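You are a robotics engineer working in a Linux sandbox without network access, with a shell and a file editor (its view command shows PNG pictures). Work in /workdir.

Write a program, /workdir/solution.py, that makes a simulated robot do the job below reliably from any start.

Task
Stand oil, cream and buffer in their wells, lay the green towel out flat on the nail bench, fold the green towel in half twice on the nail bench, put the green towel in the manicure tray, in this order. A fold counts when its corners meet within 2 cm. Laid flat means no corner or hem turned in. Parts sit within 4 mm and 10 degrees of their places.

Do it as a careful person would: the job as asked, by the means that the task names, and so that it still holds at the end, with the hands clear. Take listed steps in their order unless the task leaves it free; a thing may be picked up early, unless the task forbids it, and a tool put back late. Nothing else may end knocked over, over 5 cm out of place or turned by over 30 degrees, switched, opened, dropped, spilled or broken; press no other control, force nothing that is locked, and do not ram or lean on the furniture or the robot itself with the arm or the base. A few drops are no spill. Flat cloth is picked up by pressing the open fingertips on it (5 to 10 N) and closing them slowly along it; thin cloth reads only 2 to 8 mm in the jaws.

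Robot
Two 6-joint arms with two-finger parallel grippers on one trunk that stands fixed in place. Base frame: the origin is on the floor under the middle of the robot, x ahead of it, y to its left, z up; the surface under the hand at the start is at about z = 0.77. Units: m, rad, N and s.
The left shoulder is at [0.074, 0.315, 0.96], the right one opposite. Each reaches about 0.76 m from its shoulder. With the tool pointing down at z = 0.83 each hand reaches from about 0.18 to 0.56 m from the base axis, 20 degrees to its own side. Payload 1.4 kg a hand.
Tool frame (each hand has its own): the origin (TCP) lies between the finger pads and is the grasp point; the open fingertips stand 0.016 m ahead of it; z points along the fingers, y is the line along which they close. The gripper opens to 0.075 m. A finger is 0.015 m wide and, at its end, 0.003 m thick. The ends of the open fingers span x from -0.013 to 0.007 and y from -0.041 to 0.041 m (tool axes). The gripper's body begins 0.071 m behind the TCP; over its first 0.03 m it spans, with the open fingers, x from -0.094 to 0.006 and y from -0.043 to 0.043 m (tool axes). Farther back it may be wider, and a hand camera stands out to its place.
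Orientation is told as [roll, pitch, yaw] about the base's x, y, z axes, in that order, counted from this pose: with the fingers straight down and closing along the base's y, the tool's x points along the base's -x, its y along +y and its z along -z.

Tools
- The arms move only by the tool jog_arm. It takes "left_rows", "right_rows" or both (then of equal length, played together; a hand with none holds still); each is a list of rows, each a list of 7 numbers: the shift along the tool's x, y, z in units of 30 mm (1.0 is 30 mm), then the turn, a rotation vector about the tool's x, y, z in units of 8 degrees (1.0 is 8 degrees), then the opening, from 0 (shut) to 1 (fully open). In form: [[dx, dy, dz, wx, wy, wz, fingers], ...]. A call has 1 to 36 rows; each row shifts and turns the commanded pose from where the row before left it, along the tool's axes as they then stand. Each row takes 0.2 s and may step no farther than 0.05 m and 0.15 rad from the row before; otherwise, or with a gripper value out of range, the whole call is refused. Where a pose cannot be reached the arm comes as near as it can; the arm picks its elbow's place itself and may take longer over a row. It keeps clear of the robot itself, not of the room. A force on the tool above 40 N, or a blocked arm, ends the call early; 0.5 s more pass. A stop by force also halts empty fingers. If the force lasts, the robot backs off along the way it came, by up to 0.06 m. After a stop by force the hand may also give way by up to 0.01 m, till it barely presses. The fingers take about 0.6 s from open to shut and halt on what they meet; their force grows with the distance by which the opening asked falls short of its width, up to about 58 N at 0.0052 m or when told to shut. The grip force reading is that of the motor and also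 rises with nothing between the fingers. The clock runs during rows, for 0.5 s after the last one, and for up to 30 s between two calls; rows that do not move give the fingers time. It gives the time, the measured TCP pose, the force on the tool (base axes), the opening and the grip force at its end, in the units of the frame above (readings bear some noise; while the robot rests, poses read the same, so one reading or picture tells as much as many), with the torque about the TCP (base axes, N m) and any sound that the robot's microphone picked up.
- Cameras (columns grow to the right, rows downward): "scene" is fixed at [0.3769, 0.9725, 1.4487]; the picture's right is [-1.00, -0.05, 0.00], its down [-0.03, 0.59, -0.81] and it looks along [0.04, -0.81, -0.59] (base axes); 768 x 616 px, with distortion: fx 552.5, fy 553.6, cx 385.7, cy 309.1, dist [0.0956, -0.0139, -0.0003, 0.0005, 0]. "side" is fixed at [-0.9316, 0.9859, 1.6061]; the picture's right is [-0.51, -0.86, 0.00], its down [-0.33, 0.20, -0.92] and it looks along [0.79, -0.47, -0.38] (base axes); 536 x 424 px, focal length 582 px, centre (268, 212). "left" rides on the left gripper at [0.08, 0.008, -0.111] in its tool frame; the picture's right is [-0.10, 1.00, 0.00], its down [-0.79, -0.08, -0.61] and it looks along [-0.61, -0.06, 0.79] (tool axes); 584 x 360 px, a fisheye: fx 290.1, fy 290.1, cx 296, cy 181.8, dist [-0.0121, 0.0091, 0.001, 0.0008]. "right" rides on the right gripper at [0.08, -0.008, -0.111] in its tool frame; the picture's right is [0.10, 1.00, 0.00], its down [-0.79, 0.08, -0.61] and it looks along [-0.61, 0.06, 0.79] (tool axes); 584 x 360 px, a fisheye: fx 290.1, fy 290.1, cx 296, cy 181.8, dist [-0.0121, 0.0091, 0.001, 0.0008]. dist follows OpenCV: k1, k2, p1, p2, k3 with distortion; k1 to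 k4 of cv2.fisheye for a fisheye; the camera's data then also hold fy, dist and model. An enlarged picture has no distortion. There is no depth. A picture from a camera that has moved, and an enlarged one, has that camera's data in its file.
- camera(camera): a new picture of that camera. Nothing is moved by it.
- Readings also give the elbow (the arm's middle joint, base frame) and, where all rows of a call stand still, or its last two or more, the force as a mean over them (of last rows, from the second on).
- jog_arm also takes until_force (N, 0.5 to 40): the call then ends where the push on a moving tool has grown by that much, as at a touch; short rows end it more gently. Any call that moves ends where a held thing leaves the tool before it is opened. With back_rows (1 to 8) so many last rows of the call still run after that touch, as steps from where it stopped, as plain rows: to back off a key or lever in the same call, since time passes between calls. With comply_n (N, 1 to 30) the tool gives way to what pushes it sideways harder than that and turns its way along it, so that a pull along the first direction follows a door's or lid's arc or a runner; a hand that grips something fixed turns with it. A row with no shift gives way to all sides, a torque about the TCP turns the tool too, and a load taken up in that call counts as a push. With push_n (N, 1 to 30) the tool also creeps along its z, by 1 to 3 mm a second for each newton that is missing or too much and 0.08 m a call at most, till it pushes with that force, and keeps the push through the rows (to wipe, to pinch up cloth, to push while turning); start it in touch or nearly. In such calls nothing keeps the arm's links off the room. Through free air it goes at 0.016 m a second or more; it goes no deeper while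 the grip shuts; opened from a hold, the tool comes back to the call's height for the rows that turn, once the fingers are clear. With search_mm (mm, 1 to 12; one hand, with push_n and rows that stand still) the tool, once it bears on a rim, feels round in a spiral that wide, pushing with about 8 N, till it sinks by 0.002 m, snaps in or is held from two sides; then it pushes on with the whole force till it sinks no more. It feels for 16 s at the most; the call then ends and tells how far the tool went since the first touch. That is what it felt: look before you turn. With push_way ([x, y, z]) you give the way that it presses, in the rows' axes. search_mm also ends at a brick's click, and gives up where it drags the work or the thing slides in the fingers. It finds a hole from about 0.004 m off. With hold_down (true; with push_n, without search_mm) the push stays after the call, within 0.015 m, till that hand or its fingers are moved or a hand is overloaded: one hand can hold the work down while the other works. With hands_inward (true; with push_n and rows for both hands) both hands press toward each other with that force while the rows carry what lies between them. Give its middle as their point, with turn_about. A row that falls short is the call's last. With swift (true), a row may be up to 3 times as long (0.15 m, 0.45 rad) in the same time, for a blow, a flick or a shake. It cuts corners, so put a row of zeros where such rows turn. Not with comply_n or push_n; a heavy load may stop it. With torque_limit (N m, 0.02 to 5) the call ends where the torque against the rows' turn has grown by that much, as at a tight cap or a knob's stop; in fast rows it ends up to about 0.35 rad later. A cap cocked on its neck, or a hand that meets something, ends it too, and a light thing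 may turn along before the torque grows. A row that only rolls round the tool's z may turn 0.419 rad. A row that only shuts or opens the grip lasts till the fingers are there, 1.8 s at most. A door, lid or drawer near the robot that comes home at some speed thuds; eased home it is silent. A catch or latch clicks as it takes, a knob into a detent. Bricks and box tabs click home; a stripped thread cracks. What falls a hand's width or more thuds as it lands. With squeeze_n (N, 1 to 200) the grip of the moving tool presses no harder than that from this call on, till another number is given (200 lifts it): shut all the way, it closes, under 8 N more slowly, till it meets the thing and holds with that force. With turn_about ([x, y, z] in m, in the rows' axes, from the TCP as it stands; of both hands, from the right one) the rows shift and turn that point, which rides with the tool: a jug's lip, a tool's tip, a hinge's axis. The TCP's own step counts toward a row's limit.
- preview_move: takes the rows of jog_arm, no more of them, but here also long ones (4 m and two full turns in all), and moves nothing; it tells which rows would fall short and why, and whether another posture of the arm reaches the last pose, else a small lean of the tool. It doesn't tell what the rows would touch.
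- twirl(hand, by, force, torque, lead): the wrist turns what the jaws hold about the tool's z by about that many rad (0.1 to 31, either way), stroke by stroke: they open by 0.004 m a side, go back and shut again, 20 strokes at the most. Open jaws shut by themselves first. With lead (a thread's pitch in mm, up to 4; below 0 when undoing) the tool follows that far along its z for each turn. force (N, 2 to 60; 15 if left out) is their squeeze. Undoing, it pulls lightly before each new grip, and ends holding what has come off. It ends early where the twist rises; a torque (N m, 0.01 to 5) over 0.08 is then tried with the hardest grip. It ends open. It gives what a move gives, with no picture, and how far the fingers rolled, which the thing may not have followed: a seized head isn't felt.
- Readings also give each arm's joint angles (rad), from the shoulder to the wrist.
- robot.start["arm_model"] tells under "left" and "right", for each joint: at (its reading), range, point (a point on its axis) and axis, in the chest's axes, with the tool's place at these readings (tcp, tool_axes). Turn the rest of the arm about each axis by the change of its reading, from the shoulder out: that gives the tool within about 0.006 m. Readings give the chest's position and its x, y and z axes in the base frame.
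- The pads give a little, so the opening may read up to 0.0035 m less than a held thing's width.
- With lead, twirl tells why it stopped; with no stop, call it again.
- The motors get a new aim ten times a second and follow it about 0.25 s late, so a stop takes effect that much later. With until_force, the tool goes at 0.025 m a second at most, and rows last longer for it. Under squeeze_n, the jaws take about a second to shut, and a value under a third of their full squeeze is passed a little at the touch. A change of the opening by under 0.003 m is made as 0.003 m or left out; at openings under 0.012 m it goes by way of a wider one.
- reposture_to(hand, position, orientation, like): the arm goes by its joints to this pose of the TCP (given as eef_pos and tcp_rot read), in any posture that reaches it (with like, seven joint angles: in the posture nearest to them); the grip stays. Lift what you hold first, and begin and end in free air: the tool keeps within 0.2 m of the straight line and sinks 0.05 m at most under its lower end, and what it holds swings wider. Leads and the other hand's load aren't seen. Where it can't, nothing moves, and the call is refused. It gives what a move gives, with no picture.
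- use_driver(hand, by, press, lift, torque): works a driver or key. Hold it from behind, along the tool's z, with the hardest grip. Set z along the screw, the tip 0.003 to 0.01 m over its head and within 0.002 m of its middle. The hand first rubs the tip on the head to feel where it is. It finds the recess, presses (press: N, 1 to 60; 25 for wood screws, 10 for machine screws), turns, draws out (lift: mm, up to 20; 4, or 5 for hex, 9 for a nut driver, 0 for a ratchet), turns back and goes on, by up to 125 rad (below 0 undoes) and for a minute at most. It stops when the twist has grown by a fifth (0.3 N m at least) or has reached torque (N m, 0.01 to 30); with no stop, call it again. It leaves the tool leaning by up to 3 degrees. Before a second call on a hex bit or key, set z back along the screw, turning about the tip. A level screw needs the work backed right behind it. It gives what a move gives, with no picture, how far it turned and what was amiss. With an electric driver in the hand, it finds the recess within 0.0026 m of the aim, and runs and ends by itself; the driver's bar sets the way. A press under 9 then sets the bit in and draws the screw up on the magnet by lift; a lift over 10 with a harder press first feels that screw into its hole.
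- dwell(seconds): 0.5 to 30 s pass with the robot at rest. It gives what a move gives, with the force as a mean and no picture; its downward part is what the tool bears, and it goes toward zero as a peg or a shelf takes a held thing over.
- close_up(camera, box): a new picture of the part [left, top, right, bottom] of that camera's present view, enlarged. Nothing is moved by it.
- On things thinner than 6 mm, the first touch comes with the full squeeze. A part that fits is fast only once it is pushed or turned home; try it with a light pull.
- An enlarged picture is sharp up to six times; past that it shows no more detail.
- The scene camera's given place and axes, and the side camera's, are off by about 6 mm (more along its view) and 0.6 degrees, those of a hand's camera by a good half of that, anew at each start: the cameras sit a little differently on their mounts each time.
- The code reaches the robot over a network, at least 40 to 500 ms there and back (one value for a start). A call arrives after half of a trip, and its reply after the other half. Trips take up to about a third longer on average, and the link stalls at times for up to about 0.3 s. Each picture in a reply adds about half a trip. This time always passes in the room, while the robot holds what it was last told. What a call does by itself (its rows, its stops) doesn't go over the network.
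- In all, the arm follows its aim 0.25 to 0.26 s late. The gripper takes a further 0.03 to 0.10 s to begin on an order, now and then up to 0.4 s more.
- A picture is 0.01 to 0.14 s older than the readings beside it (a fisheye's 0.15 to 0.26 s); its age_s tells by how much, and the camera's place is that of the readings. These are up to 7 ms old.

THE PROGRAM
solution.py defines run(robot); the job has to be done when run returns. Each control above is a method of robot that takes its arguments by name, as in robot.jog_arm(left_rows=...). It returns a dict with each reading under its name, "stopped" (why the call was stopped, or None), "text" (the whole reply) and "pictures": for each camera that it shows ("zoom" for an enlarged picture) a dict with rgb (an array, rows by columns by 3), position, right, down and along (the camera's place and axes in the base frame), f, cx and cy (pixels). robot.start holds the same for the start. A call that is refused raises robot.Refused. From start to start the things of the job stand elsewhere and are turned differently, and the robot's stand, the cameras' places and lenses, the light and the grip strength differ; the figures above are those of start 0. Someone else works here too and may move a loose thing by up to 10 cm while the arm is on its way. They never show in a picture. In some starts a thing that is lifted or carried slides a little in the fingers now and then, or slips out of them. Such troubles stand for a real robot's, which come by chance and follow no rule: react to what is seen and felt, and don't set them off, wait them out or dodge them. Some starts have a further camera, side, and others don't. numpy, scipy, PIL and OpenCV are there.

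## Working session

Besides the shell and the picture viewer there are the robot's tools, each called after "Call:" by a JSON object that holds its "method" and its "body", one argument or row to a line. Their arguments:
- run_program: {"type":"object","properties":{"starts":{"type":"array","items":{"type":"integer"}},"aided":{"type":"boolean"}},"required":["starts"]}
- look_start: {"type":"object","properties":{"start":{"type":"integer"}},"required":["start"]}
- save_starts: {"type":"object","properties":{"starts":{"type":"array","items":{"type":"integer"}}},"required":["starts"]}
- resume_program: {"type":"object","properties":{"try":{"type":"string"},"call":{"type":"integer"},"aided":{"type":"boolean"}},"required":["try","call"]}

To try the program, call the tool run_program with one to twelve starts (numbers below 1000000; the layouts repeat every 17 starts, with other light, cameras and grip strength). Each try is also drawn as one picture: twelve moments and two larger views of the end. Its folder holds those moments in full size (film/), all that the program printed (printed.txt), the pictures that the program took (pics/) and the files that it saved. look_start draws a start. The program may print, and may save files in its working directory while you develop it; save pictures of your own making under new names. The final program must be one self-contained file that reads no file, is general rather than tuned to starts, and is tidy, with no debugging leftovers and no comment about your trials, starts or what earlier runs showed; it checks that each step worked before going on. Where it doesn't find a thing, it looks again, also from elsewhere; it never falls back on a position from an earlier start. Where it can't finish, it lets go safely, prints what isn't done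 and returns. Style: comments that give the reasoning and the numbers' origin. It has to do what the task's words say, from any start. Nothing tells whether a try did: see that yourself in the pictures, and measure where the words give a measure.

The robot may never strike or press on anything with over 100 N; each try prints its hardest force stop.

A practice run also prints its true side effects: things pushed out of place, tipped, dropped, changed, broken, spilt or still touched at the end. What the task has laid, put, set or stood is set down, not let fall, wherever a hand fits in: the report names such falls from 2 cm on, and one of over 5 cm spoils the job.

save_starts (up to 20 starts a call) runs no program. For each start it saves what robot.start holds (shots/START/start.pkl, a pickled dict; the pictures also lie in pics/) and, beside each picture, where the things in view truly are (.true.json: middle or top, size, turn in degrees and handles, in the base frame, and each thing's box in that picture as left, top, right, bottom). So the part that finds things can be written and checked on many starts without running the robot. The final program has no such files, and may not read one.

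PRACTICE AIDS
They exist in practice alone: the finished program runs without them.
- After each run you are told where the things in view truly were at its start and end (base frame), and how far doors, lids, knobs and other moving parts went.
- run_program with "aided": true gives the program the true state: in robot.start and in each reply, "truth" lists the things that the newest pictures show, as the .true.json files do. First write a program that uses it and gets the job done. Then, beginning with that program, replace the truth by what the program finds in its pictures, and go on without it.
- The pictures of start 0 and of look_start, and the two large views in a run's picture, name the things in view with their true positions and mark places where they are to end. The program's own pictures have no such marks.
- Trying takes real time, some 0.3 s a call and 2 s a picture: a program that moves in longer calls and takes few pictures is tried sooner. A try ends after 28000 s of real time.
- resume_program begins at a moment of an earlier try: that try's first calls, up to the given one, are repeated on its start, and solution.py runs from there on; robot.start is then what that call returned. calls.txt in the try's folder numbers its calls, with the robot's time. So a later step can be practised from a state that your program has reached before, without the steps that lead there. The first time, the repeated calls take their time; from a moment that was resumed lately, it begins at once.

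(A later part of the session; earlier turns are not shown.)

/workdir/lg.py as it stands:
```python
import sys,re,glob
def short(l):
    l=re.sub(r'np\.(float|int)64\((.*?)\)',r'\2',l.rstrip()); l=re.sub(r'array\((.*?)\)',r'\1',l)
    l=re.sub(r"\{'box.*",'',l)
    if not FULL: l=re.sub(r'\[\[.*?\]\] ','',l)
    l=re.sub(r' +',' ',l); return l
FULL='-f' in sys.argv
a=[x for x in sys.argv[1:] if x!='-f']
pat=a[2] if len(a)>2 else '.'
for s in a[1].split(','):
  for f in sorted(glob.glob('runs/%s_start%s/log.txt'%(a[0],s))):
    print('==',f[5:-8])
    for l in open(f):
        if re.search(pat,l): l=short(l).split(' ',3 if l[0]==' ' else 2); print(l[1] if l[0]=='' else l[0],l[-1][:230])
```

```bash
cd /workdir && cat src/x_dev.py src/x_run.py src/x_f5.py; cat src/d_view.py
```

```text
# ---- development only
import pickle, time, os
np.set_printoptions(precision=4,suppress=True,linewidth=200)
RIG=[None]; LOG=[]; T0=time.time(); D=np.radians
def log(*a):
    r=RIG[0]
    with open('log.txt','a') as f: print('%6.1f %4d #%d'%(r.reply.get('time',0) if r else 0,time.time()-T0,r.robot.n if r else 0),*a,file=f)
def mm(v): return np.round(np.asarray(v)*1000,1)
def true(name,rig=None):
    for t in (rig or RIG[0]).robot.truth:
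        if t['name']==name and 'top' not in t: return t
def keep(name,obj): pickle.dump(obj,open(name+'.pkl','wb'))
def cal_state(rig): return [(a.offset,a.shift,a.mount_turn,a.mount_shift) for a in rig.arms],rig.scene_turn,rig.scene_shift
def set_cal(rig,st):
    for a,s in zip(rig.arms,st[0]): a.offset,a.shift,a.mount_turn,a.mount_shift=s
    rig.scene_turn,rig.scene_shift=st[1:]
class Rec:
    """counts calls, keeps the truth and the readings"""
    def __init__(s,robot,start=None,n=0):
        s.r=robot; s.start=start or robot.start; s.n=n; s.Refused=robot.Refused; s.truth=robot.start.get('truth',[]); s.rows=[]
    def __getattr__(s,name):
        f=getattr(s.r,name)
        def call(**k):
            r=f(**k); s.n+=1
            if r.get('truth'):
                new={(t['name'],'top' in t) for t in r['truth']}
                s.truth=list(r['truth'])+[t for t in s.truth if (t['name'],'top' in t) not in new]
            return r
        return call
def sid(robot):
    p=np.array(robot.start['pictures']['scene']['position']); return '%s'%('_'.join('%.4f'%v for v in p))
def checkpoint(rig,tag,**extra):
    st={k:v for k,v in rig.robot.start.items()}
    keep('ck_'+tag,dict(start=st,n=rig.robot.n,cal=cal_state(rig),cmd=[(a.command,a.grip) for a in rig.arms],**extra)); log('checkpoint',tag)
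def resumed(robot,path):
    d=pickle.load(open(path,'rb')); rig=RIG[0]=Rig(Rec(robot,d['start'],d['n'])); set_cal(rig,d['cal'])
    now=robot.start if 'left_eef_pos' in robot.start else rig.robot.dwell(seconds=0.5)
    rig.take(now)
    for a,c in zip(rig.arms,d['cmd']):
        a.command,a.grip=c if c[0] is not None else (a.q+a.SAG,c[1])
    return rig,d
def variant(name):
    k=0
    while True:
        try: os.close(os.open('/workdir/cache/var_%s_%d'%(name,k),os.O_CREAT|os.O_EXCL)); return k
        except FileExistsError: k+=1
def dev_setup(rig):
    """calibrate, or take it from the cache of this very start (development only)"""
    key='/workdir/cache/c_%s.pkl'%sid(rig.robot)
    if os.path.exists(key):
        st,tp,ty,bd,fence=pickle.load(open(key,'rb')); set_cal(rig,st); log('cached'); tray=Tray(tp[:2],ty)
        bench=Bench.__new__(Bench); bench.__dict__.update(bd); bench.extractor=Solid.__new__(Solid); bench.extractor.__dict__.update(bd['extractor'])
        for a in rig.arms: a.fence=fence
        bench.tray_side=tray.box(0)[:,1].min()
    else:
        tray,views=calibrate(rig); bench=Bench(views,tray)
        for a in rig.arms: a.fence[1]=bench.mirror_end
        data=pickle.dumps((cal_state(rig),tray.p,tray.yaw,dict(bench.__dict__,extractor=bench.extractor.__dict__),rig.left.fence)); open(key,'wb').write(data)
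    T=true('manicure tray'); top=[t for t in rig.robot.truth if t['name']=='nail bench']
    if T and top:
        turn=wrap(tray.yaw-D(T['yaw'])); GAUGE[:]=[rot_z(turn),tray.p-rot_z(turn)@at(T['centre'][:2],tray.p[2])]
        top=gauge(top[0]['top'])
        log('bench edge',mm(bench.edge-top[0]+0.215),'middle',mm(bench.middle-top[1]),'mirror',mm(bench.mirror_end-top[1]-0.26),'gauge %.1f'%np.degrees(turn))
    return tray,bench
GAUGE=[np.eye(3),np.zeros(3)]
def gauge(p): return np.asarray(p)@GAUGE[0].T+GAUGE[1]
def off_corner(xy): return np.linalg.norm(corners()[:,:2]-xy,axis=1).min() if true('green towel') else -1
_look=Rig.look
def look(self,arm=None,at_points=None):
    import sys
    return keepview(_look(self,arm,at_points),TAG.pop() if TAG else sys._getframe(1).f_code.co_name.strip('<>'))
Rig.look=look; TAG=[]
def corners(rig=None): return gauge(true('green towel',rig)['own_corners'])
def tw():
    t=true('green towel')
    return (str(np.round(corners()*1000-[0,0,770]).astype(int).tolist())+' open %.2f top %.3f'%(t['lies_open'],t['top_z'])+str({k:v for k,v in t.items() if k not in('name','centre','corners','top_z','own_corners','lies_open','box')} or '')) if t else ''
def keepview(v,tag):
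    rig=RIG[0]; LOG.append(0)
    pickle.dump(dict(tag=tag,cam=v.arm.name if v.arm else 'scene',pic=v.picture,p=v.p,R=v.R,towel=true('green towel'),poses=[a.pose() for a in rig.arms],gaps=[a.gap for a in rig.arms],gauge=list(GAUGE)),open('s%03d_%s.pkl'%(len(LOG),tag),'wb')); return v
def snap(rig,tag,arm=None,pts=None):
    if SNAP: TAG.append(tag); rig.look(arm,pts)
    return ''
SNAP=False
def resume_any(robot,n,call=0):
    st=pickle.load(open('/workdir/shots/%d/start.pkl'%n,'rb')); rig=RIG[0]=Rig(Rec(robot,st,call)); rig.tray,rig.bench=dev_setup(rig)
    rig.take(rig.robot.dwell(seconds=0.5))
    for a in rig.arms: a.command=a.q+a.SAG; a.grip=0.0 if a.gap<0.016 else min(a.gap/0.075,1)
    return rig

NAMES={'oil':'cuticle oil','cream':'hand cream','buffer':'nail buffer'}
def true_foot(item):
    t=true(NAMES[item.name]); return gauge(t['centre'])-[0,0,item.height/2] if t else None
def off_item(item):
    t=true(NAMES[item.name])
    if not t or item.foot is None: return None
    return list(mm(item.foot-true_foot(item)))+([round(np.degrees(wrap(item.yaw-heading(GAUGE[0][:,0])-D(t['yaw']),np.pi/2)),1)] if item.square else [])
def snap_item(rig,item,held):
    if not true(NAMES[item.name]): return ''
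    snap(rig,'held',rig.left); p,R=rig.left.pose(); t=true(NAMES[item.name])
    return 'true-model %s %s'%(mm(true_foot(item)-p-R@held[0]),{k:v for k,v in t.items() if k not in('name','centre','size','box')})
SWEEP=1; TMAX=330

def guarded(f):
    def run(robot):
        try: f(robot)
        except Trouble as t:
            import traceback; log('TROUBLE',t,[f.name for f in traceback.extract_tb(t.__traceback__)][2:]); print('trouble',t)
        except Exception as e:
            import traceback; open('log.txt','a').write(traceback.format_exc()); print('CRASH',repr(e)[:150])
        log('end')
    return run

def keep_sight(item,views,foot,axes,tray):
    LOG.append(0); t=true(NAMES[item.name])
    keep('g%03d_%s'%(len(LOG),item.name),dict(name=item.name,views=[dict(pic=v.picture,p=v.p,R=v.R,hands=v.hands) for v in views],foot=foot,axes=axes,tray=(tray.p,tray.yaw),true=true_foot(item),t=t)); return ''

@guarded
def run(robot):
    global SWEEP
    rig=RIG[0]=Rig(Rec(robot))
    tray,bench=dev_setup(rig)
    hands=Hands(rig,bench,tray.solids()+[bench.extractor])
    Spreader(hands).run()
    checkpoint(rig,'flat')

def pairs():
    C=corners(); return 'pairs '+' '.join('%d%d:%s'%(a,b,np.round(1000*(C[a]-C[b])).astype(int).tolist()) for a,b in ((0,3),(1,2),(0,1),(3,2)) if dist(C[a],C[b])<0.15)+' max %.0f'%(1000*spread_of())
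def spread_of():
    C=corners(); return max(dist(a,b) for a in C for b in C)
def resume_towel(robot,path):
    rig,d=resumed(robot,path); tray,bench=dev_setup(rig)
    hands=Hands(rig,bench,tray.solids()+[bench.extractor]); return rig,tray,bench,hands,Spreader(hands)
def around(p,h0=-0.25,h1=0.03): return [p+[a,b,h] for a in (-0.13,0.13) for b in (-0.15,0.15) for h in (h0,h1)]
def packet(fo,cloth):
    middle,along,L,W=fo.axes(cloth)
    log('packet',mm(middle),mm([L,W]),'turn %.0f'%np.degrees(heading(along)-np.pi/2),tw()); log(pairs())
    return middle,along,L,W
def corner_views(fo,which=(1,)):
    hands,rig,arm=fo.hands,fo.rig,fo.rig.right; C=corners(); c=C[np.argmin(C[:,2]),:2]+[-0.03,0.02]
    for k in which:
        yaw,lean,back=((0,0.0,0.0),(np.pi/2,0.25,0.16))[k]
        for more in np.arange(0,0.8,0.05):
            R=aim(yaw,lean+more); p=at(c-way(yaw)*back,BENCH_Z+0.22)-R@[0.08,0,-0.111]
            if arm.room(p,R)>0.02: break
        arm.grip=1.0; hands.travel({arm:(p,R)},0)
        TAG.append('corner'); rig.look(arm,[at(c+[a,b],BENCH_Z+0.01) for a in (-0.11,0.07) for b in (-0.06,0.11)])
    log('corners',rel())
def rel():
    L=corners()[LAY[0]]; return np.round(1000*(L-L[0])).astype(int)[1:].tolist(),'base',mm(L[0]),'max %.0f'%(1000*spread_of())
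LAY=[np.array([1,2,3,0])]
def side_view(fo):
    hands,rig,arm=fo.hands,fo.rig,fo.rig.right; C=corners().mean(0)
    rig.park(arm); TAG.append('side'); rig.look(None,[at(C[:2]+[a,b],BENCH_Z+0.01) for a in (-0.15,0.03) for b in (-0.03,0.24)])
@guarded
def run(robot):
    global SNAP
    rig,tray,bench,hands,sp=resume_towel(robot,'/workdir/runs/018_start12/ck_laid3.pkl')
    fo=Folder(sp); arm=rig.right
    fo.first_fold(sp.inspect()); cloth=fo.see_strip(); packet(fo,cloth)
    SNAP=True
    fo.second_fold(cloth); log(' free',rel(),tw()); SNAP=False
    packet(fo,fo.see_packet())
    corner_views(fo,(1,)); side_view(fo)

# ------------------------------------------------------------------------------------------- pictures

class View:
    """A picture with its camera: p is the camera's place, the columns of R are its right, down and along."""

    def __init__(self, picture):
        self.picture, self.rgb = picture, picture["rgb"]
        self.p = np.array(picture["position"], float)
        self.R = Rotation.from_matrix(np.array([picture[k] for k in ("right", "down", "along")]).T).as_matrix()
        self.f = np.array([picture["f"], picture.get("fy", picture["f"])])
        self.c = np.array([picture["cx"], picture["cy"]])
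        self.model, self.k = picture.get("model"), picture.get("dist")

    def copy(self):
        return View(self.picture)

    def pixels(self, c):
        """Pixels of points given in the camera's own axes."""
        k = self.k
        if self.model == "fisheye":
            r = np.hypot(c[..., 0], c[..., 1]) + 1e-12
            t = np.arctan2(r, c[..., 2])
            t2 = t * t
            xy = c[..., :2] * (t * (1 + t2 * (k[0] + t2 * (k[1] + t2 * (k[2] + t2 * k[3])))) / r)[..., None]
        else:
            xy = c[..., :2] / np.maximum(c[..., 2:], 1e-6)
            if self.model == "radial":
                x, y = xy[..., 0], xy[..., 1]
                r2 = np.minimum(x * x + y * y, 2.0)
                g = 1 + r2 * (k[0] + r2 * (k[1] + r2 * k[4]))
                xy = np.stack([x * g + 2 * k[2] * x * y + k[3] * (r2 + 2 * x * x),
                               y * g + k[2] * (r2 + 2 * y * y) + 2 * k[3] * x * y], -1)
        return xy * self.f + self.c

    def project(self, points):
        return self.pixels((np.asarray(points, float) - self.p) @ self.R)

    def rays(self, uv):
        """Unit directions, in base axes, of the rays through pixels."""
        goal = (np.asarray(uv, float) - self.c) / self.f
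        xy = goal.copy()
        for _ in range(8):
            if self.model == "fisheye":
                t = np.linalg.norm(xy, axis=-1, keepdims=True)
                c = np.concatenate([unit(xy) * np.sin(t), np.cos(t)], -1)
            else:
                c = np.concatenate([xy, np.ones_like(xy[..., :1])], -1)
            xy = xy + goal - (self.pixels(c) - self.c) / self.f
        return unit(c) @ self.R.T

    def on_level(self, uv, z):
        """Where the rays through pixels meet the level z."""
        d = self.rays(uv)
        return self.p + d * (z - self.p[2]) / d[..., 2:]

    def sees(self, points, border=0):
        uv, size = self.project(points), np.array(self.rgb.shape[1::-1])
        return np.all((uv >= border) & (uv <= size - 1 - border), axis=-1)

    def hidden(self, surely=False):
        """The pixels that a hand may cover, or surely does, or that lie outside a fisheye's circle."""
        mask = np.zeros(self.rgb.shape[:2], np.uint8)
        for (p, R), gap in self.hands:
            for block in hand_blocks(gap):
                c = (p + block @ R.T - self.p) @ self.R
                if c[:, 2].min() > 0.01:
                    cv2.fillConvexPoly(mask, cv2.convexHull(np.clip(self.pixels(c), -5e3, 5e3).astype(np.int32)), 1)
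        # The blocks are a few pixels off; what is as dark as the hand and close to them belongs to it too.
        grown = lambda image, size: cv2.dilate(image.astype(np.uint8), np.ones((size, size), np.uint8)) > 0
        red = blurred(self.rgb, 1.0)[..., 0]
        dark = (np.ptp(blurred(self.rgb, 1.0), axis=-1) < 0.25 * red + 4) & (red < 0.5 * np.percentile(red, 80))
        mask = grown(dark & grown(mask, 9), 3) if surely else grown(mask, 7) | grown(dark & grown(mask, 31), 7)
        if self.model == "fisheye":
            rows, columns = np.indices(mask.shape)
            mask |= np.hypot(columns - self.c[0], rows - self.c[1]) > self.f[0]
        return mask


def sample(image, uv, outside=0.0):
    """Bilinear values of an image at an array of pixels."""
    uv = np.clip(uv, -1e4, 1e4).astype(np.float32)
    shape, count = uv.shape[:-1], uv[..., 0].size
    flat = np.concatenate([uv.reshape(-1, 2), np.zeros((-count % 1024, 2), np.float32)]).reshape(-1, 1024, 2)
    values = cv2.remap(image, flat, None, cv2.INTER_LINEAR, borderMode=cv2.BORDER_CONSTANT,
                       borderValue=(outside,) * 4)
    return values.reshape((-1,) + image.shape[2:])[:count].reshape(shape + image.shape[2:])


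def blurred(image, sigma):
    return cv2.GaussianBlur(image.astype(np.float32), (0, 0), sigma)


class Plan:
    """A grid on a level, for maps as seen from above: rows run along x, columns along y."""

    def __init__(self, low, high, step):
        self.low, self.step = np.array(low, float), step
        self.xy = np.stack(np.meshgrid(np.arange(low[0], high[0], step), np.arange(low[1], high[1], step),
                                       indexing="ij"), -1)
        self.shape = self.xy.shape[:2]

    def points(self, z):
        return np.concatenate([self.xy, np.full(self.shape + (1,), z)], -1)

    def draw(self, view, image, z, outside=0.0):
        return sample(image, view.project(self.points(z)), outside)

    def place(self, cells):
        """Base x, y of cells given as (row, column)."""
        return self.low + np.asarray(cells, float) * self.step

    def value(self, image, xy, outside=0.0):
        return sample(image.astype(np.float32), ((np.asarray(xy)[..., :2] - self.low) / self.step)[..., ::-1], outside)
```

```bash
cd /workdir && cat cyc.py sv.py tv.py fake.py /tmp/t5.py; ls runs | grep 018; ls runs/018_start12 | head -60
```

```text
"cyc.py RUN starts: for each long-hem cycle: tail, tent lay, result (top views in a fixed frame)"
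import sys,re
from sv import *
run,starts=sys.argv[1:3]; ims=[]
def topv(fs,n):
    vs=[load(f) for f in fs]; v=vs[-1]; t=v.d['towel']; C=np.array(t['own_corners'])@v.d['gauge'][0].T+v.d['gauge'][1]
    c=(C.min(0)+C.max(0))/2; P=S.Plan((c[0]-0.17,c[1]-0.25),(c[0]+0.17,c[1]+0.25),0.00125)
    im=np.zeros(P.shape+(3,),np.uint8); near=np.full(P.shape,np.inf)
    for v in vs:
        ok=np.isfinite(P.draw(v,np.where(v.hidden(),np.float32('nan'),np.float32(0)),0.776,np.nan)); d=np.where(ok,np.linalg.norm(P.xy-v.p[:2],axis=-1),np.inf)
        im[d<near]=P.draw(v,v.rgb,0.776)[d<near]; near=np.minimum(near,d)
    im=im[::-1,::-1].copy(); uv=(np.array(P.shape)-1-(C[:,:2]-P.low)/P.step)[:,::-1]
    for k,q in enumerate(uv): cv2.putText(im,str(k),(int(q[0])-3,int(q[1])+4),0,0.45,(255,0,0),1)
    cv2.putText(im,n+' '+fs[0].split('/')[-1][:-4],(4,14),0,0.5,(255,255,0),1); return im
for n in starts.split(','):
    fs=sorted(glob.glob(f'runs/{run}_start{n}/s[0-9]*.pkl'))
    for i,f in enumerate(fs):
        if 'take_long_hem' in f and i+4<len(fs):
            ims+=[topv([fs[i-2]],n),topv([fs[i]],n),topv([fs[i+1]],n),topv(fs[i+3:i+5],n)]
save(grid(ims,4),'a.png'); print(len(ims))
import glob,pickle,numpy as np,cv2
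from tools import *
import solution as S
def load(f):
    d=pickle.load(open(f,'rb')); v=S.View(d['pic']); v.p,v.R=d['p'],d['R']; v.hands=list(zip(d['poses'],d['gaps'])); v.d=d; return v
def top(v,low=(0.22,-0.42),high=(0.75,0.35),step=0.0015):
    plan=S.Plan(low,high,step); return plan,plan.draw(v,np.where(v.hidden()[...,None],0,v.rgb).astype(np.uint8),0.773)
def cloth_im(c,low=(0.22,-0.5),high=(0.8,0.35)):
    "top view of a Cloth: nearest camera's colours, unseen blue, outline red; up = +x, left = +y"
    P=c.plan; im=np.zeros(P.shape+(3,),np.uint8); near=np.full(P.shape,np.inf)
    for v in c.views:
        ok=np.isfinite(P.draw(v,np.where(v.hidden(),np.float32('nan'),np.float32(0)),c.z,np.nan)); d=np.where(ok,np.linalg.norm(P.xy-v.p[:2],axis=-1),np.inf)
        im[d<near]=P.draw(v,v.rgb,c.z)[d<near]; near=np.minimum(near,d)
    im[c.unseen]=(0,0,90); ij=np.round((c.outline-P.low)/P.step).astype(int); im[ij[:,0],ij[:,1]]=(255,0,0)
    a=((np.array(low)-P.low)/P.step).astype(int); b=((np.array(high)-P.low)/P.step).astype(int)
    return im[a[0]:b[0],a[1]:b[1]][::-1,::-1].copy()
"tv.py RUN start regex [step]: big top views of the bench's middle"
import sys,re
from sv import *
run,starts,pat=sys.argv[1:4]; ims=[]; step=float(sys.argv[4]) if len(sys.argv)>4 else 0.0007
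for n in starts.split(','):
    for f in sorted(glob.glob(f'runs/{run}_start{n}/s[0-9]*.pkl')):
        if not re.search(pat,f.split('/')[-1]): continue
        v=load(f); t=v.d['towel']; C=np.array(t['own_corners'])@v.d['gauge'][0].T+v.d['gauge'][1]
        c=C.mean(0); P=S.Plan((C[:,0].min()-0.05,c[1]-0.27),(C[:,0].min()+0.30,c[1]+0.27),step)
        im=P.draw(v,v.rgb,0.776)[::-1,::-1].copy(); uv=(np.array(P.shape)-1-(C[:,:2]-P.low)/P.step)[:,::-1]
        for k,q in enumerate(uv): cv2.circle(im,(int(q[0]),int(q[1])),2,(255,0,0),-1); cv2.putText(im,str(k),(int(q[0])+3,int(q[1])+4),0,0.4,(255,0,0),1)
        cv2.putText(im,n+' '+f.split('/')[-1][:-4]+' '+v.d['cam'][0],(4,14),0,0.5,(255,255,0),1); ims.append(im)
save(grid(ims,2 if step<0.001 else 3 if step<0.0013 else 4),'a.png'); print(len(ims))
"""A stand-in robot for dry runs: ideal kinematics, no physics. Pictures show a fixed green polygon."""
import sys, pickle, json, numpy as np, cv2, os
from scipy.spatial.transform import Rotation
import solution as S
GAP=[0.0045]
class Fake:
    class Refused(Exception): pass
    def __init__(s,i,poly=None):
        s.start=pickle.load(open(f'/workdir/shots/{i}/start.pkl','rb'))
        s.truth=json.load(open(f'/workdir/shots/{i}/pics/000_scene.true.json'))['things']; s.start['truth']=s.truth
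        s.arms={n:S.Arm(n,s.start) for n in S.HANDS}; s.cmd={n:a.reading for n,a in s.arms.items()}
        s.pose=dict(s.cmd); s.gap={n:0.075 for n in S.HANDS}; s.t=0; s.poly=poly; s.rel={}; s.trace=[]
        for n in S.HANDS:
            v=S.View(s.start['pictures'][n]); p,R=s.cmd[n]; s.rel[n]=(R.T@(v.p-p),R.T@v.R)
    def reply(s,**k):
        r=dict(stopped=None,time=s.t,truth=s.truth,**k)
        for n,(p,R) in s.pose.items():
            ch=s.arms[n].chain; q=ch.solve(p,R); a=np.zeros(7); a[ch.USED]=(q-ch.zero)*ch.sign
            r.update({n+'_eef_pos':list(p),n+'_tcp_rot':list(Rotation.from_matrix(R@S.DOWN.T).as_euler('xyz')),n+'_joint angles':list(a),n+'_opening':s.gap[n],n+'_contact_force':[0,0,0],n+'_moment':[0,0,0]})
        return r
    def jog_arm(s,**k):
        for n in S.HANDS:
            rows=k.get(n+'_rows')
            if not rows: continue
            assert len(rows)<=36
            ch=s.arms[n].chain; q=ch.solve(*s.pose[n])
            for r in rows:
                p,R=s.cmd[n]; assert np.linalg.norm(r[:3])*0.03<=0.05 and np.linalg.norm(r[3:6])*np.radians(8)<=0.15 and 0<=r[6]<=1,r
                s.cmd[n]=(p+R@np.array(r[:3])*0.03,R@S.rot_vec(np.radians(8)*np.array(r[3:6])))
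                c=ch.solve(*s.cmd[n])-S.Arm.SAG; q=np.clip(q,c-S.Arm.PLAY,c+S.Arm.PLAY)
                p,R=ch.pose(q); p[2]+=max(0,0.773-(p+R@S.TIP)[2]); s.pose[n]=(p,R); s.gap[n]=max(GAP[0],r[6]*0.075); s.trace.append((n,p,R,s.gap[n]))
        s.t+=0.2*max(len(k.get(n+'_rows') or []) for n in S.HANDS)+0.7
        return s.reply()
    def dwell(s,seconds): s.t+=seconds; return s.reply()
    def shot(s,n):
        pic=dict(s.start['pictures'][n])
        if n!='scene':
            p,R=s.pose[n]; pic['position']=p+R@s.rel[n][0]; pic['right'],pic['down'],pic['along']=(R@s.rel[n][1]).T
        v=S.View(pic); im=np.empty_like(v.rgb); im[:]=(200,150,90)
        P=np.concatenate([np.linspace(a,b,30) for a,b in zip(s.poly,np.roll(s.poly,-1,0))]); 
        cv2.fillPoly(im,[(np.clip(v.project(np.c_[P,np.full(len(P),0.773)]),-3e3,3e3)*16).astype(np.int32)],(80,130,80),cv2.LINE_AA,4); pic['rgb']=im; return pic
    def camera(s,camera): return dict(pictures={camera:s.shot(camera)},truth=s.truth)
    def close_up(s,camera,box): return dict(pictures={'zoom':s.shot(camera)},truth=s.truth)
def go(i,fn=None):
    os.makedirs('/tmp/fk',exist_ok=True); os.chdir('/tmp/fk'); os.system('rm -f /tmp/fk/*')
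    f=Fake(i); b=[t for t in f.truth if t['name']=='nail bench'][0]['top']; tr=[t for t in f.truth if t['name']=='manicure tray'][0]
    e=b[0]-0.215; m=min((tr['centre'][1]-0.145+b[1]-0.26)/2,b[1]-0.02)
    f.poly=np.array([[e+0.02,m-0.2],[e+0.29,m-0.2],[e+0.29,m+0.2],[e+0.02,m+0.2]])
    S.keepview=lambda v,t:v; S.SNAP=False
    rig=S.RIG[0]=S.Rig(S.Rec(f)); tray=S.Tray(tr['centre'][:2],np.radians(tr['yaw'])); B=S.Bench.__new__(S.Bench); B.edge,B.middle,B.mirror_end,B.tray_side=e,m,b[1]+0.26,tray.box(0)[:,1].min()
    B.extractor=S.Solid([e+0.33,b[1]-0.41],0.845,(0.11,0.153))
    for a in rig.arms: a.fence=np.array([tray.p[0]+0.158,B.mirror_end])
    hands=S.Hands(rig,B,tray.solids()+[B.extractor]); f.tray=tray
    fn(f,hands)
    cl=min((S.clearance(S.hand_points(p,R,g),hands.solids),n,tuple(np.round(p-B.place(0,0),2))) for n,p,R,g in f.trace[::2]); print(' clear',cl,'time',round(f.t))
def step(name,fn,*a):
    try: return fn(*a)
    except S.Trouble as t:
        import traceback; print('  ',name,repr(t),[(f.name,f.lineno) for f in traceback.extract_tb(t.__traceback__)][1:])
def spread(f,h):
    sp=S.Spreader(h); L,R=h.rig.arms; P=f.poly
    step('grab',sp.grab,h.overview()); d=step('drag',sp.drag); step('rel',h.release,[R])
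    c=step('insp',sp.inspect); print('  flat',sp.is_flat(c)); step('near',h.pinch,c,sp.near_hem(c))
    step('out',sp.lay_outward,0.36,0.224,0.28); step('more',h.stretched,0.36,[(0.32,0.025)]); step('out2',sp.lay_outward,0.29,0.258,0.3); step('in',sp.lay_inward)
    step('corner',sp.take_corner,c); step('long',sp.take_long_hem)
def rect(x0,x1,y0,y1): return np.array([[x0,y0],[x1,y0],[x1,y1],[x0,y1]])
def fold(f,h):
    GAP[0]=0.008
    sp=S.Spreader(h); fo=S.Folder(sp); c=step('insp',sp.inspect); marks=[len(f.trace)]
    step('f1',fo.first_fold,c); marks.append(len(f.trace)); x,y=fo.home
    f.poly=rect(x-0.07,x+0.07,y-0.207,y+0.207); c=fo.see_strip(); step('f2',fo.second_fold,c); marks.append(len(f.trace))
    if EXP: step('f2e',fo.second_fold,c,0.012)
    f.poly=rect(x-0.07,x+0.07,y-0.207,y+0.005); c=fo.see_packet()
    if EXP: step('unfold',S.unfold,fo,c)
    step('tray',fo.into_tray,c,f.tray); marks.append(len(f.trace))
    if EXP:
        x,y=f.tray.to_base(f.tray.OPEN_MIDDLE)[:2]; f.poly=rect(x-0.07,x+0.07,y-0.1,y+0.1); step('C',S.exp_C,fo,h.rig.left,h.survey({h.rig.left:np.array([x,y])}),0.07,0.034,0.776,f.tray)
    print('  lean',[[round(np.degrees(fn([np.arccos(-R[2,2]) for n,p,R,g in f.trace[a:b] if g<0.01] or [0]))) for fn in (min,max)] for a,b in zip(marks,marks[1:])],end='')
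EXP=int(os.environ.get('EXP',0))
if __name__=='__main__':
    for i in map(int,sys.argv[2:]): print('start',i,end=''); go(i,globals()[sys.argv[1]])
import sys; sys.path.insert(0,'/workdir')
import fake, solution as S, numpy as np
def f(fk,h):
    fake.GAP[0]=0.008
    sp=S.Spreader(h); fo=S.Folder(sp); arm=h.rig.right; x,y=fo.home
    S.corners=lambda rig=None: np.array([[x+.07,-.22,.773],[x+.07,-.22,.777],[x+.07,-.22,.781],[x+.07,y-.18,.79]])
    fake.step('f1',fo.first_fold,sp.inspect())
    fk.poly=fake.rect(x-0.07,x+0.07,y-0.207,y+0.207); c=fo.see_strip(); fake.step('f2',fo.second_fold,c)
    fk.poly=fake.rect(x-0.07,x+0.07,y-0.207,y+0.0); S.packet(fo,fo.see_packet())
    S.corner_views(fo,(1,)); S.side_view(fo); print(open('log.txt').read()[-2200:] if len(sys.argv)<3 else '')
for i in sys.argv[1:]: fake.go(int(i),f)
018_start0
018_start1
018_start10
018_start12
018_start15
018_start2
018_start3
018_start8
calls.txt
ck_laid0.pkl
ck_laid2.pkl
ck_laid3.pkl
ck_laid4.pkl
film
film.png
log.txt
pics
printed.txt
s001_overview.pkl
s002_survey.pkl
s003_grab.pkl
s004_survey.pkl
s005_pinch.pkl
s006_survey.pkl
s007_pinch.pkl
s008_take_long_hem.pkl
s009_survey.pkl
s010_pinch.pkl
s011_survey.pkl
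s012_survey.pkl
s013_overview.pkl
s014_pinch.pkl
s015_survey.pkl
s016_pinch.pkl
s017_take_long_hem.pkl
s018_survey.pkl
s019_pinch.pkl
s020_survey.pkl
s021_survey.pkl
s022_pinch.pkl
s023_pinch.pkl
s024_survey.pkl
s025_survey.pkl
s026_pinch.pkl
s027_pinch.pkl
s028_survey.pkl
s029_survey.pkl
solution.py
```

```bash
cd /workdir && python3 cyc.py 018 12,0,1,2 && python3 lg.py 018 12,0 'length|apex|near hem|inspect|LOST|took|TROUBLE' | cut -c1-170 | head -70
```

```text
32
== 018_start12
5.1 #2 near hem 95.0 [np.False_, np.True_]
28.4 #13 took [('right', 6.2)] open 0.23 top 0.842
70.1 #28 took [('right', 8.4)] open 0.38 top 0.836
85.7 #32 length 407.8
105.5 #41 took [('left', 4.8)] open 0.34 top 0.830
121.8 #49 apex [33.8 90.2] [71.3 71.4] [ 237. -251.6]
137.9 #58 took [('left', 4.2)] open 0.55 top 0.847
158.1 #65 inspect [386. 232.5] short 91.7 area 0.490 open 0.56 top 0.815
158.1 #65 near hem 248.1 [np.True_, np.False_]
163.0 #66 LOST the right hand finds no pinch there
167.1 #68 near hem 241.2 [np.True_, np.False_]
188.2 #77 took [('right', 2.5)] open 0.52 top 0.819
202.2 #81 length 469.8
219.4 #91 took [('left', 4.2)] open 0.48 top 0.838
235.9 #99 apex [ 2.3 119.4] [ 51.8 102.9] [ 271.6 -283.8]
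250.0 #106 took [('left', 4.2)] open 0.45 top 0.813
265.4 #113 inspect [396.7 281. ] short 71.9 area 0.780 open 0.76 top 0.809
265.4 #113 near hem 392.0 [np.False_, np.True_]
283.3 #123 took [('left', 3.9), ('right', 4.2)] open 0.71 top 0.813
299.1 #130 inspect [425.7 272.6] short 11.8 area 0.980 open 0.98 top 0.780
299.1 #130 near hem 408.1 [np.True_, np.True_]
316.6 #141 took [('left', 4.2), ('right', 4.2)] open 0.94 top 0.812
331.3 #148 inspect [406.6 245.7] short 35.3 area 0.704 open 0.74 top 0.797
331.3 #148 TROUBLE the towel does not lie flat ['run']
== 018_start0
2.8 #2 near hem 173.7 [np.True_, np.True_]
19.8 #12 took [('right', 11.5)] open 0.25 top 0.842
50.5 #26 took [('right', 4.0)] open 0.24 top 0.846
65.3 #30 length 419.7
81.5 #40 took [('left', 2.5)] open 0.51 top 0.821
100.9 #47 apex [ 60.3 -163.7] [ 54.3 -166. ] [198.4 347.8]
114.0 #55 took [('right', 4.0)] open 0.61 top 0.813
129.0 #62 inspect [364.1 190.9] short 68.4 area 0.319 open 0.38 top 0.820
129.0 #62 near hem 359.0 [np.False_, np.True_]
150.4 #73 took [('right', 4.0)] open 0.36 top 0.823
182.4 #89 took [('right', 4.3)] open 0.54 top 0.815
197.9 #93 length 403.7
213.2 #103 took [('left', 6.0)] open 0.49 top 0.823
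228.6 #111 apex [ 40.8 -105.2] [ 63.3 -108.2] [229.3 289.2]
248.6 #120 took [('right', 5.0)] open 0.59 top 0.823
263.4 #127 inspect [345.5 255.4] short 113.6 area 0.321 open 0.43 top 0.829
263.4 #127 near hem 380.1 [np.False_, np.True_]
289.9 #139 took [('right', 5.0)] open 0.41 top 0.826
325.9 #155 took [('right', 5.0)] open 0.36 top 0.816
341.1 #159 length 413.8
355.8 #168 took [('left', 2.5)] open 0.48 top 0.814
369.9 #175 apex [ 45.3 -126.2] [ 34.8 -160. ] [219.1 339.6]
384.0 #184 took [('right', 4.0)] open 0.65 top 0.813
403.5 #191 inspect [341.9 218.1] short 67.6 area 0.343 open 0.39 top 0.822
403.5 #191 TROUBLE the towel does not lie flat ['run']
```

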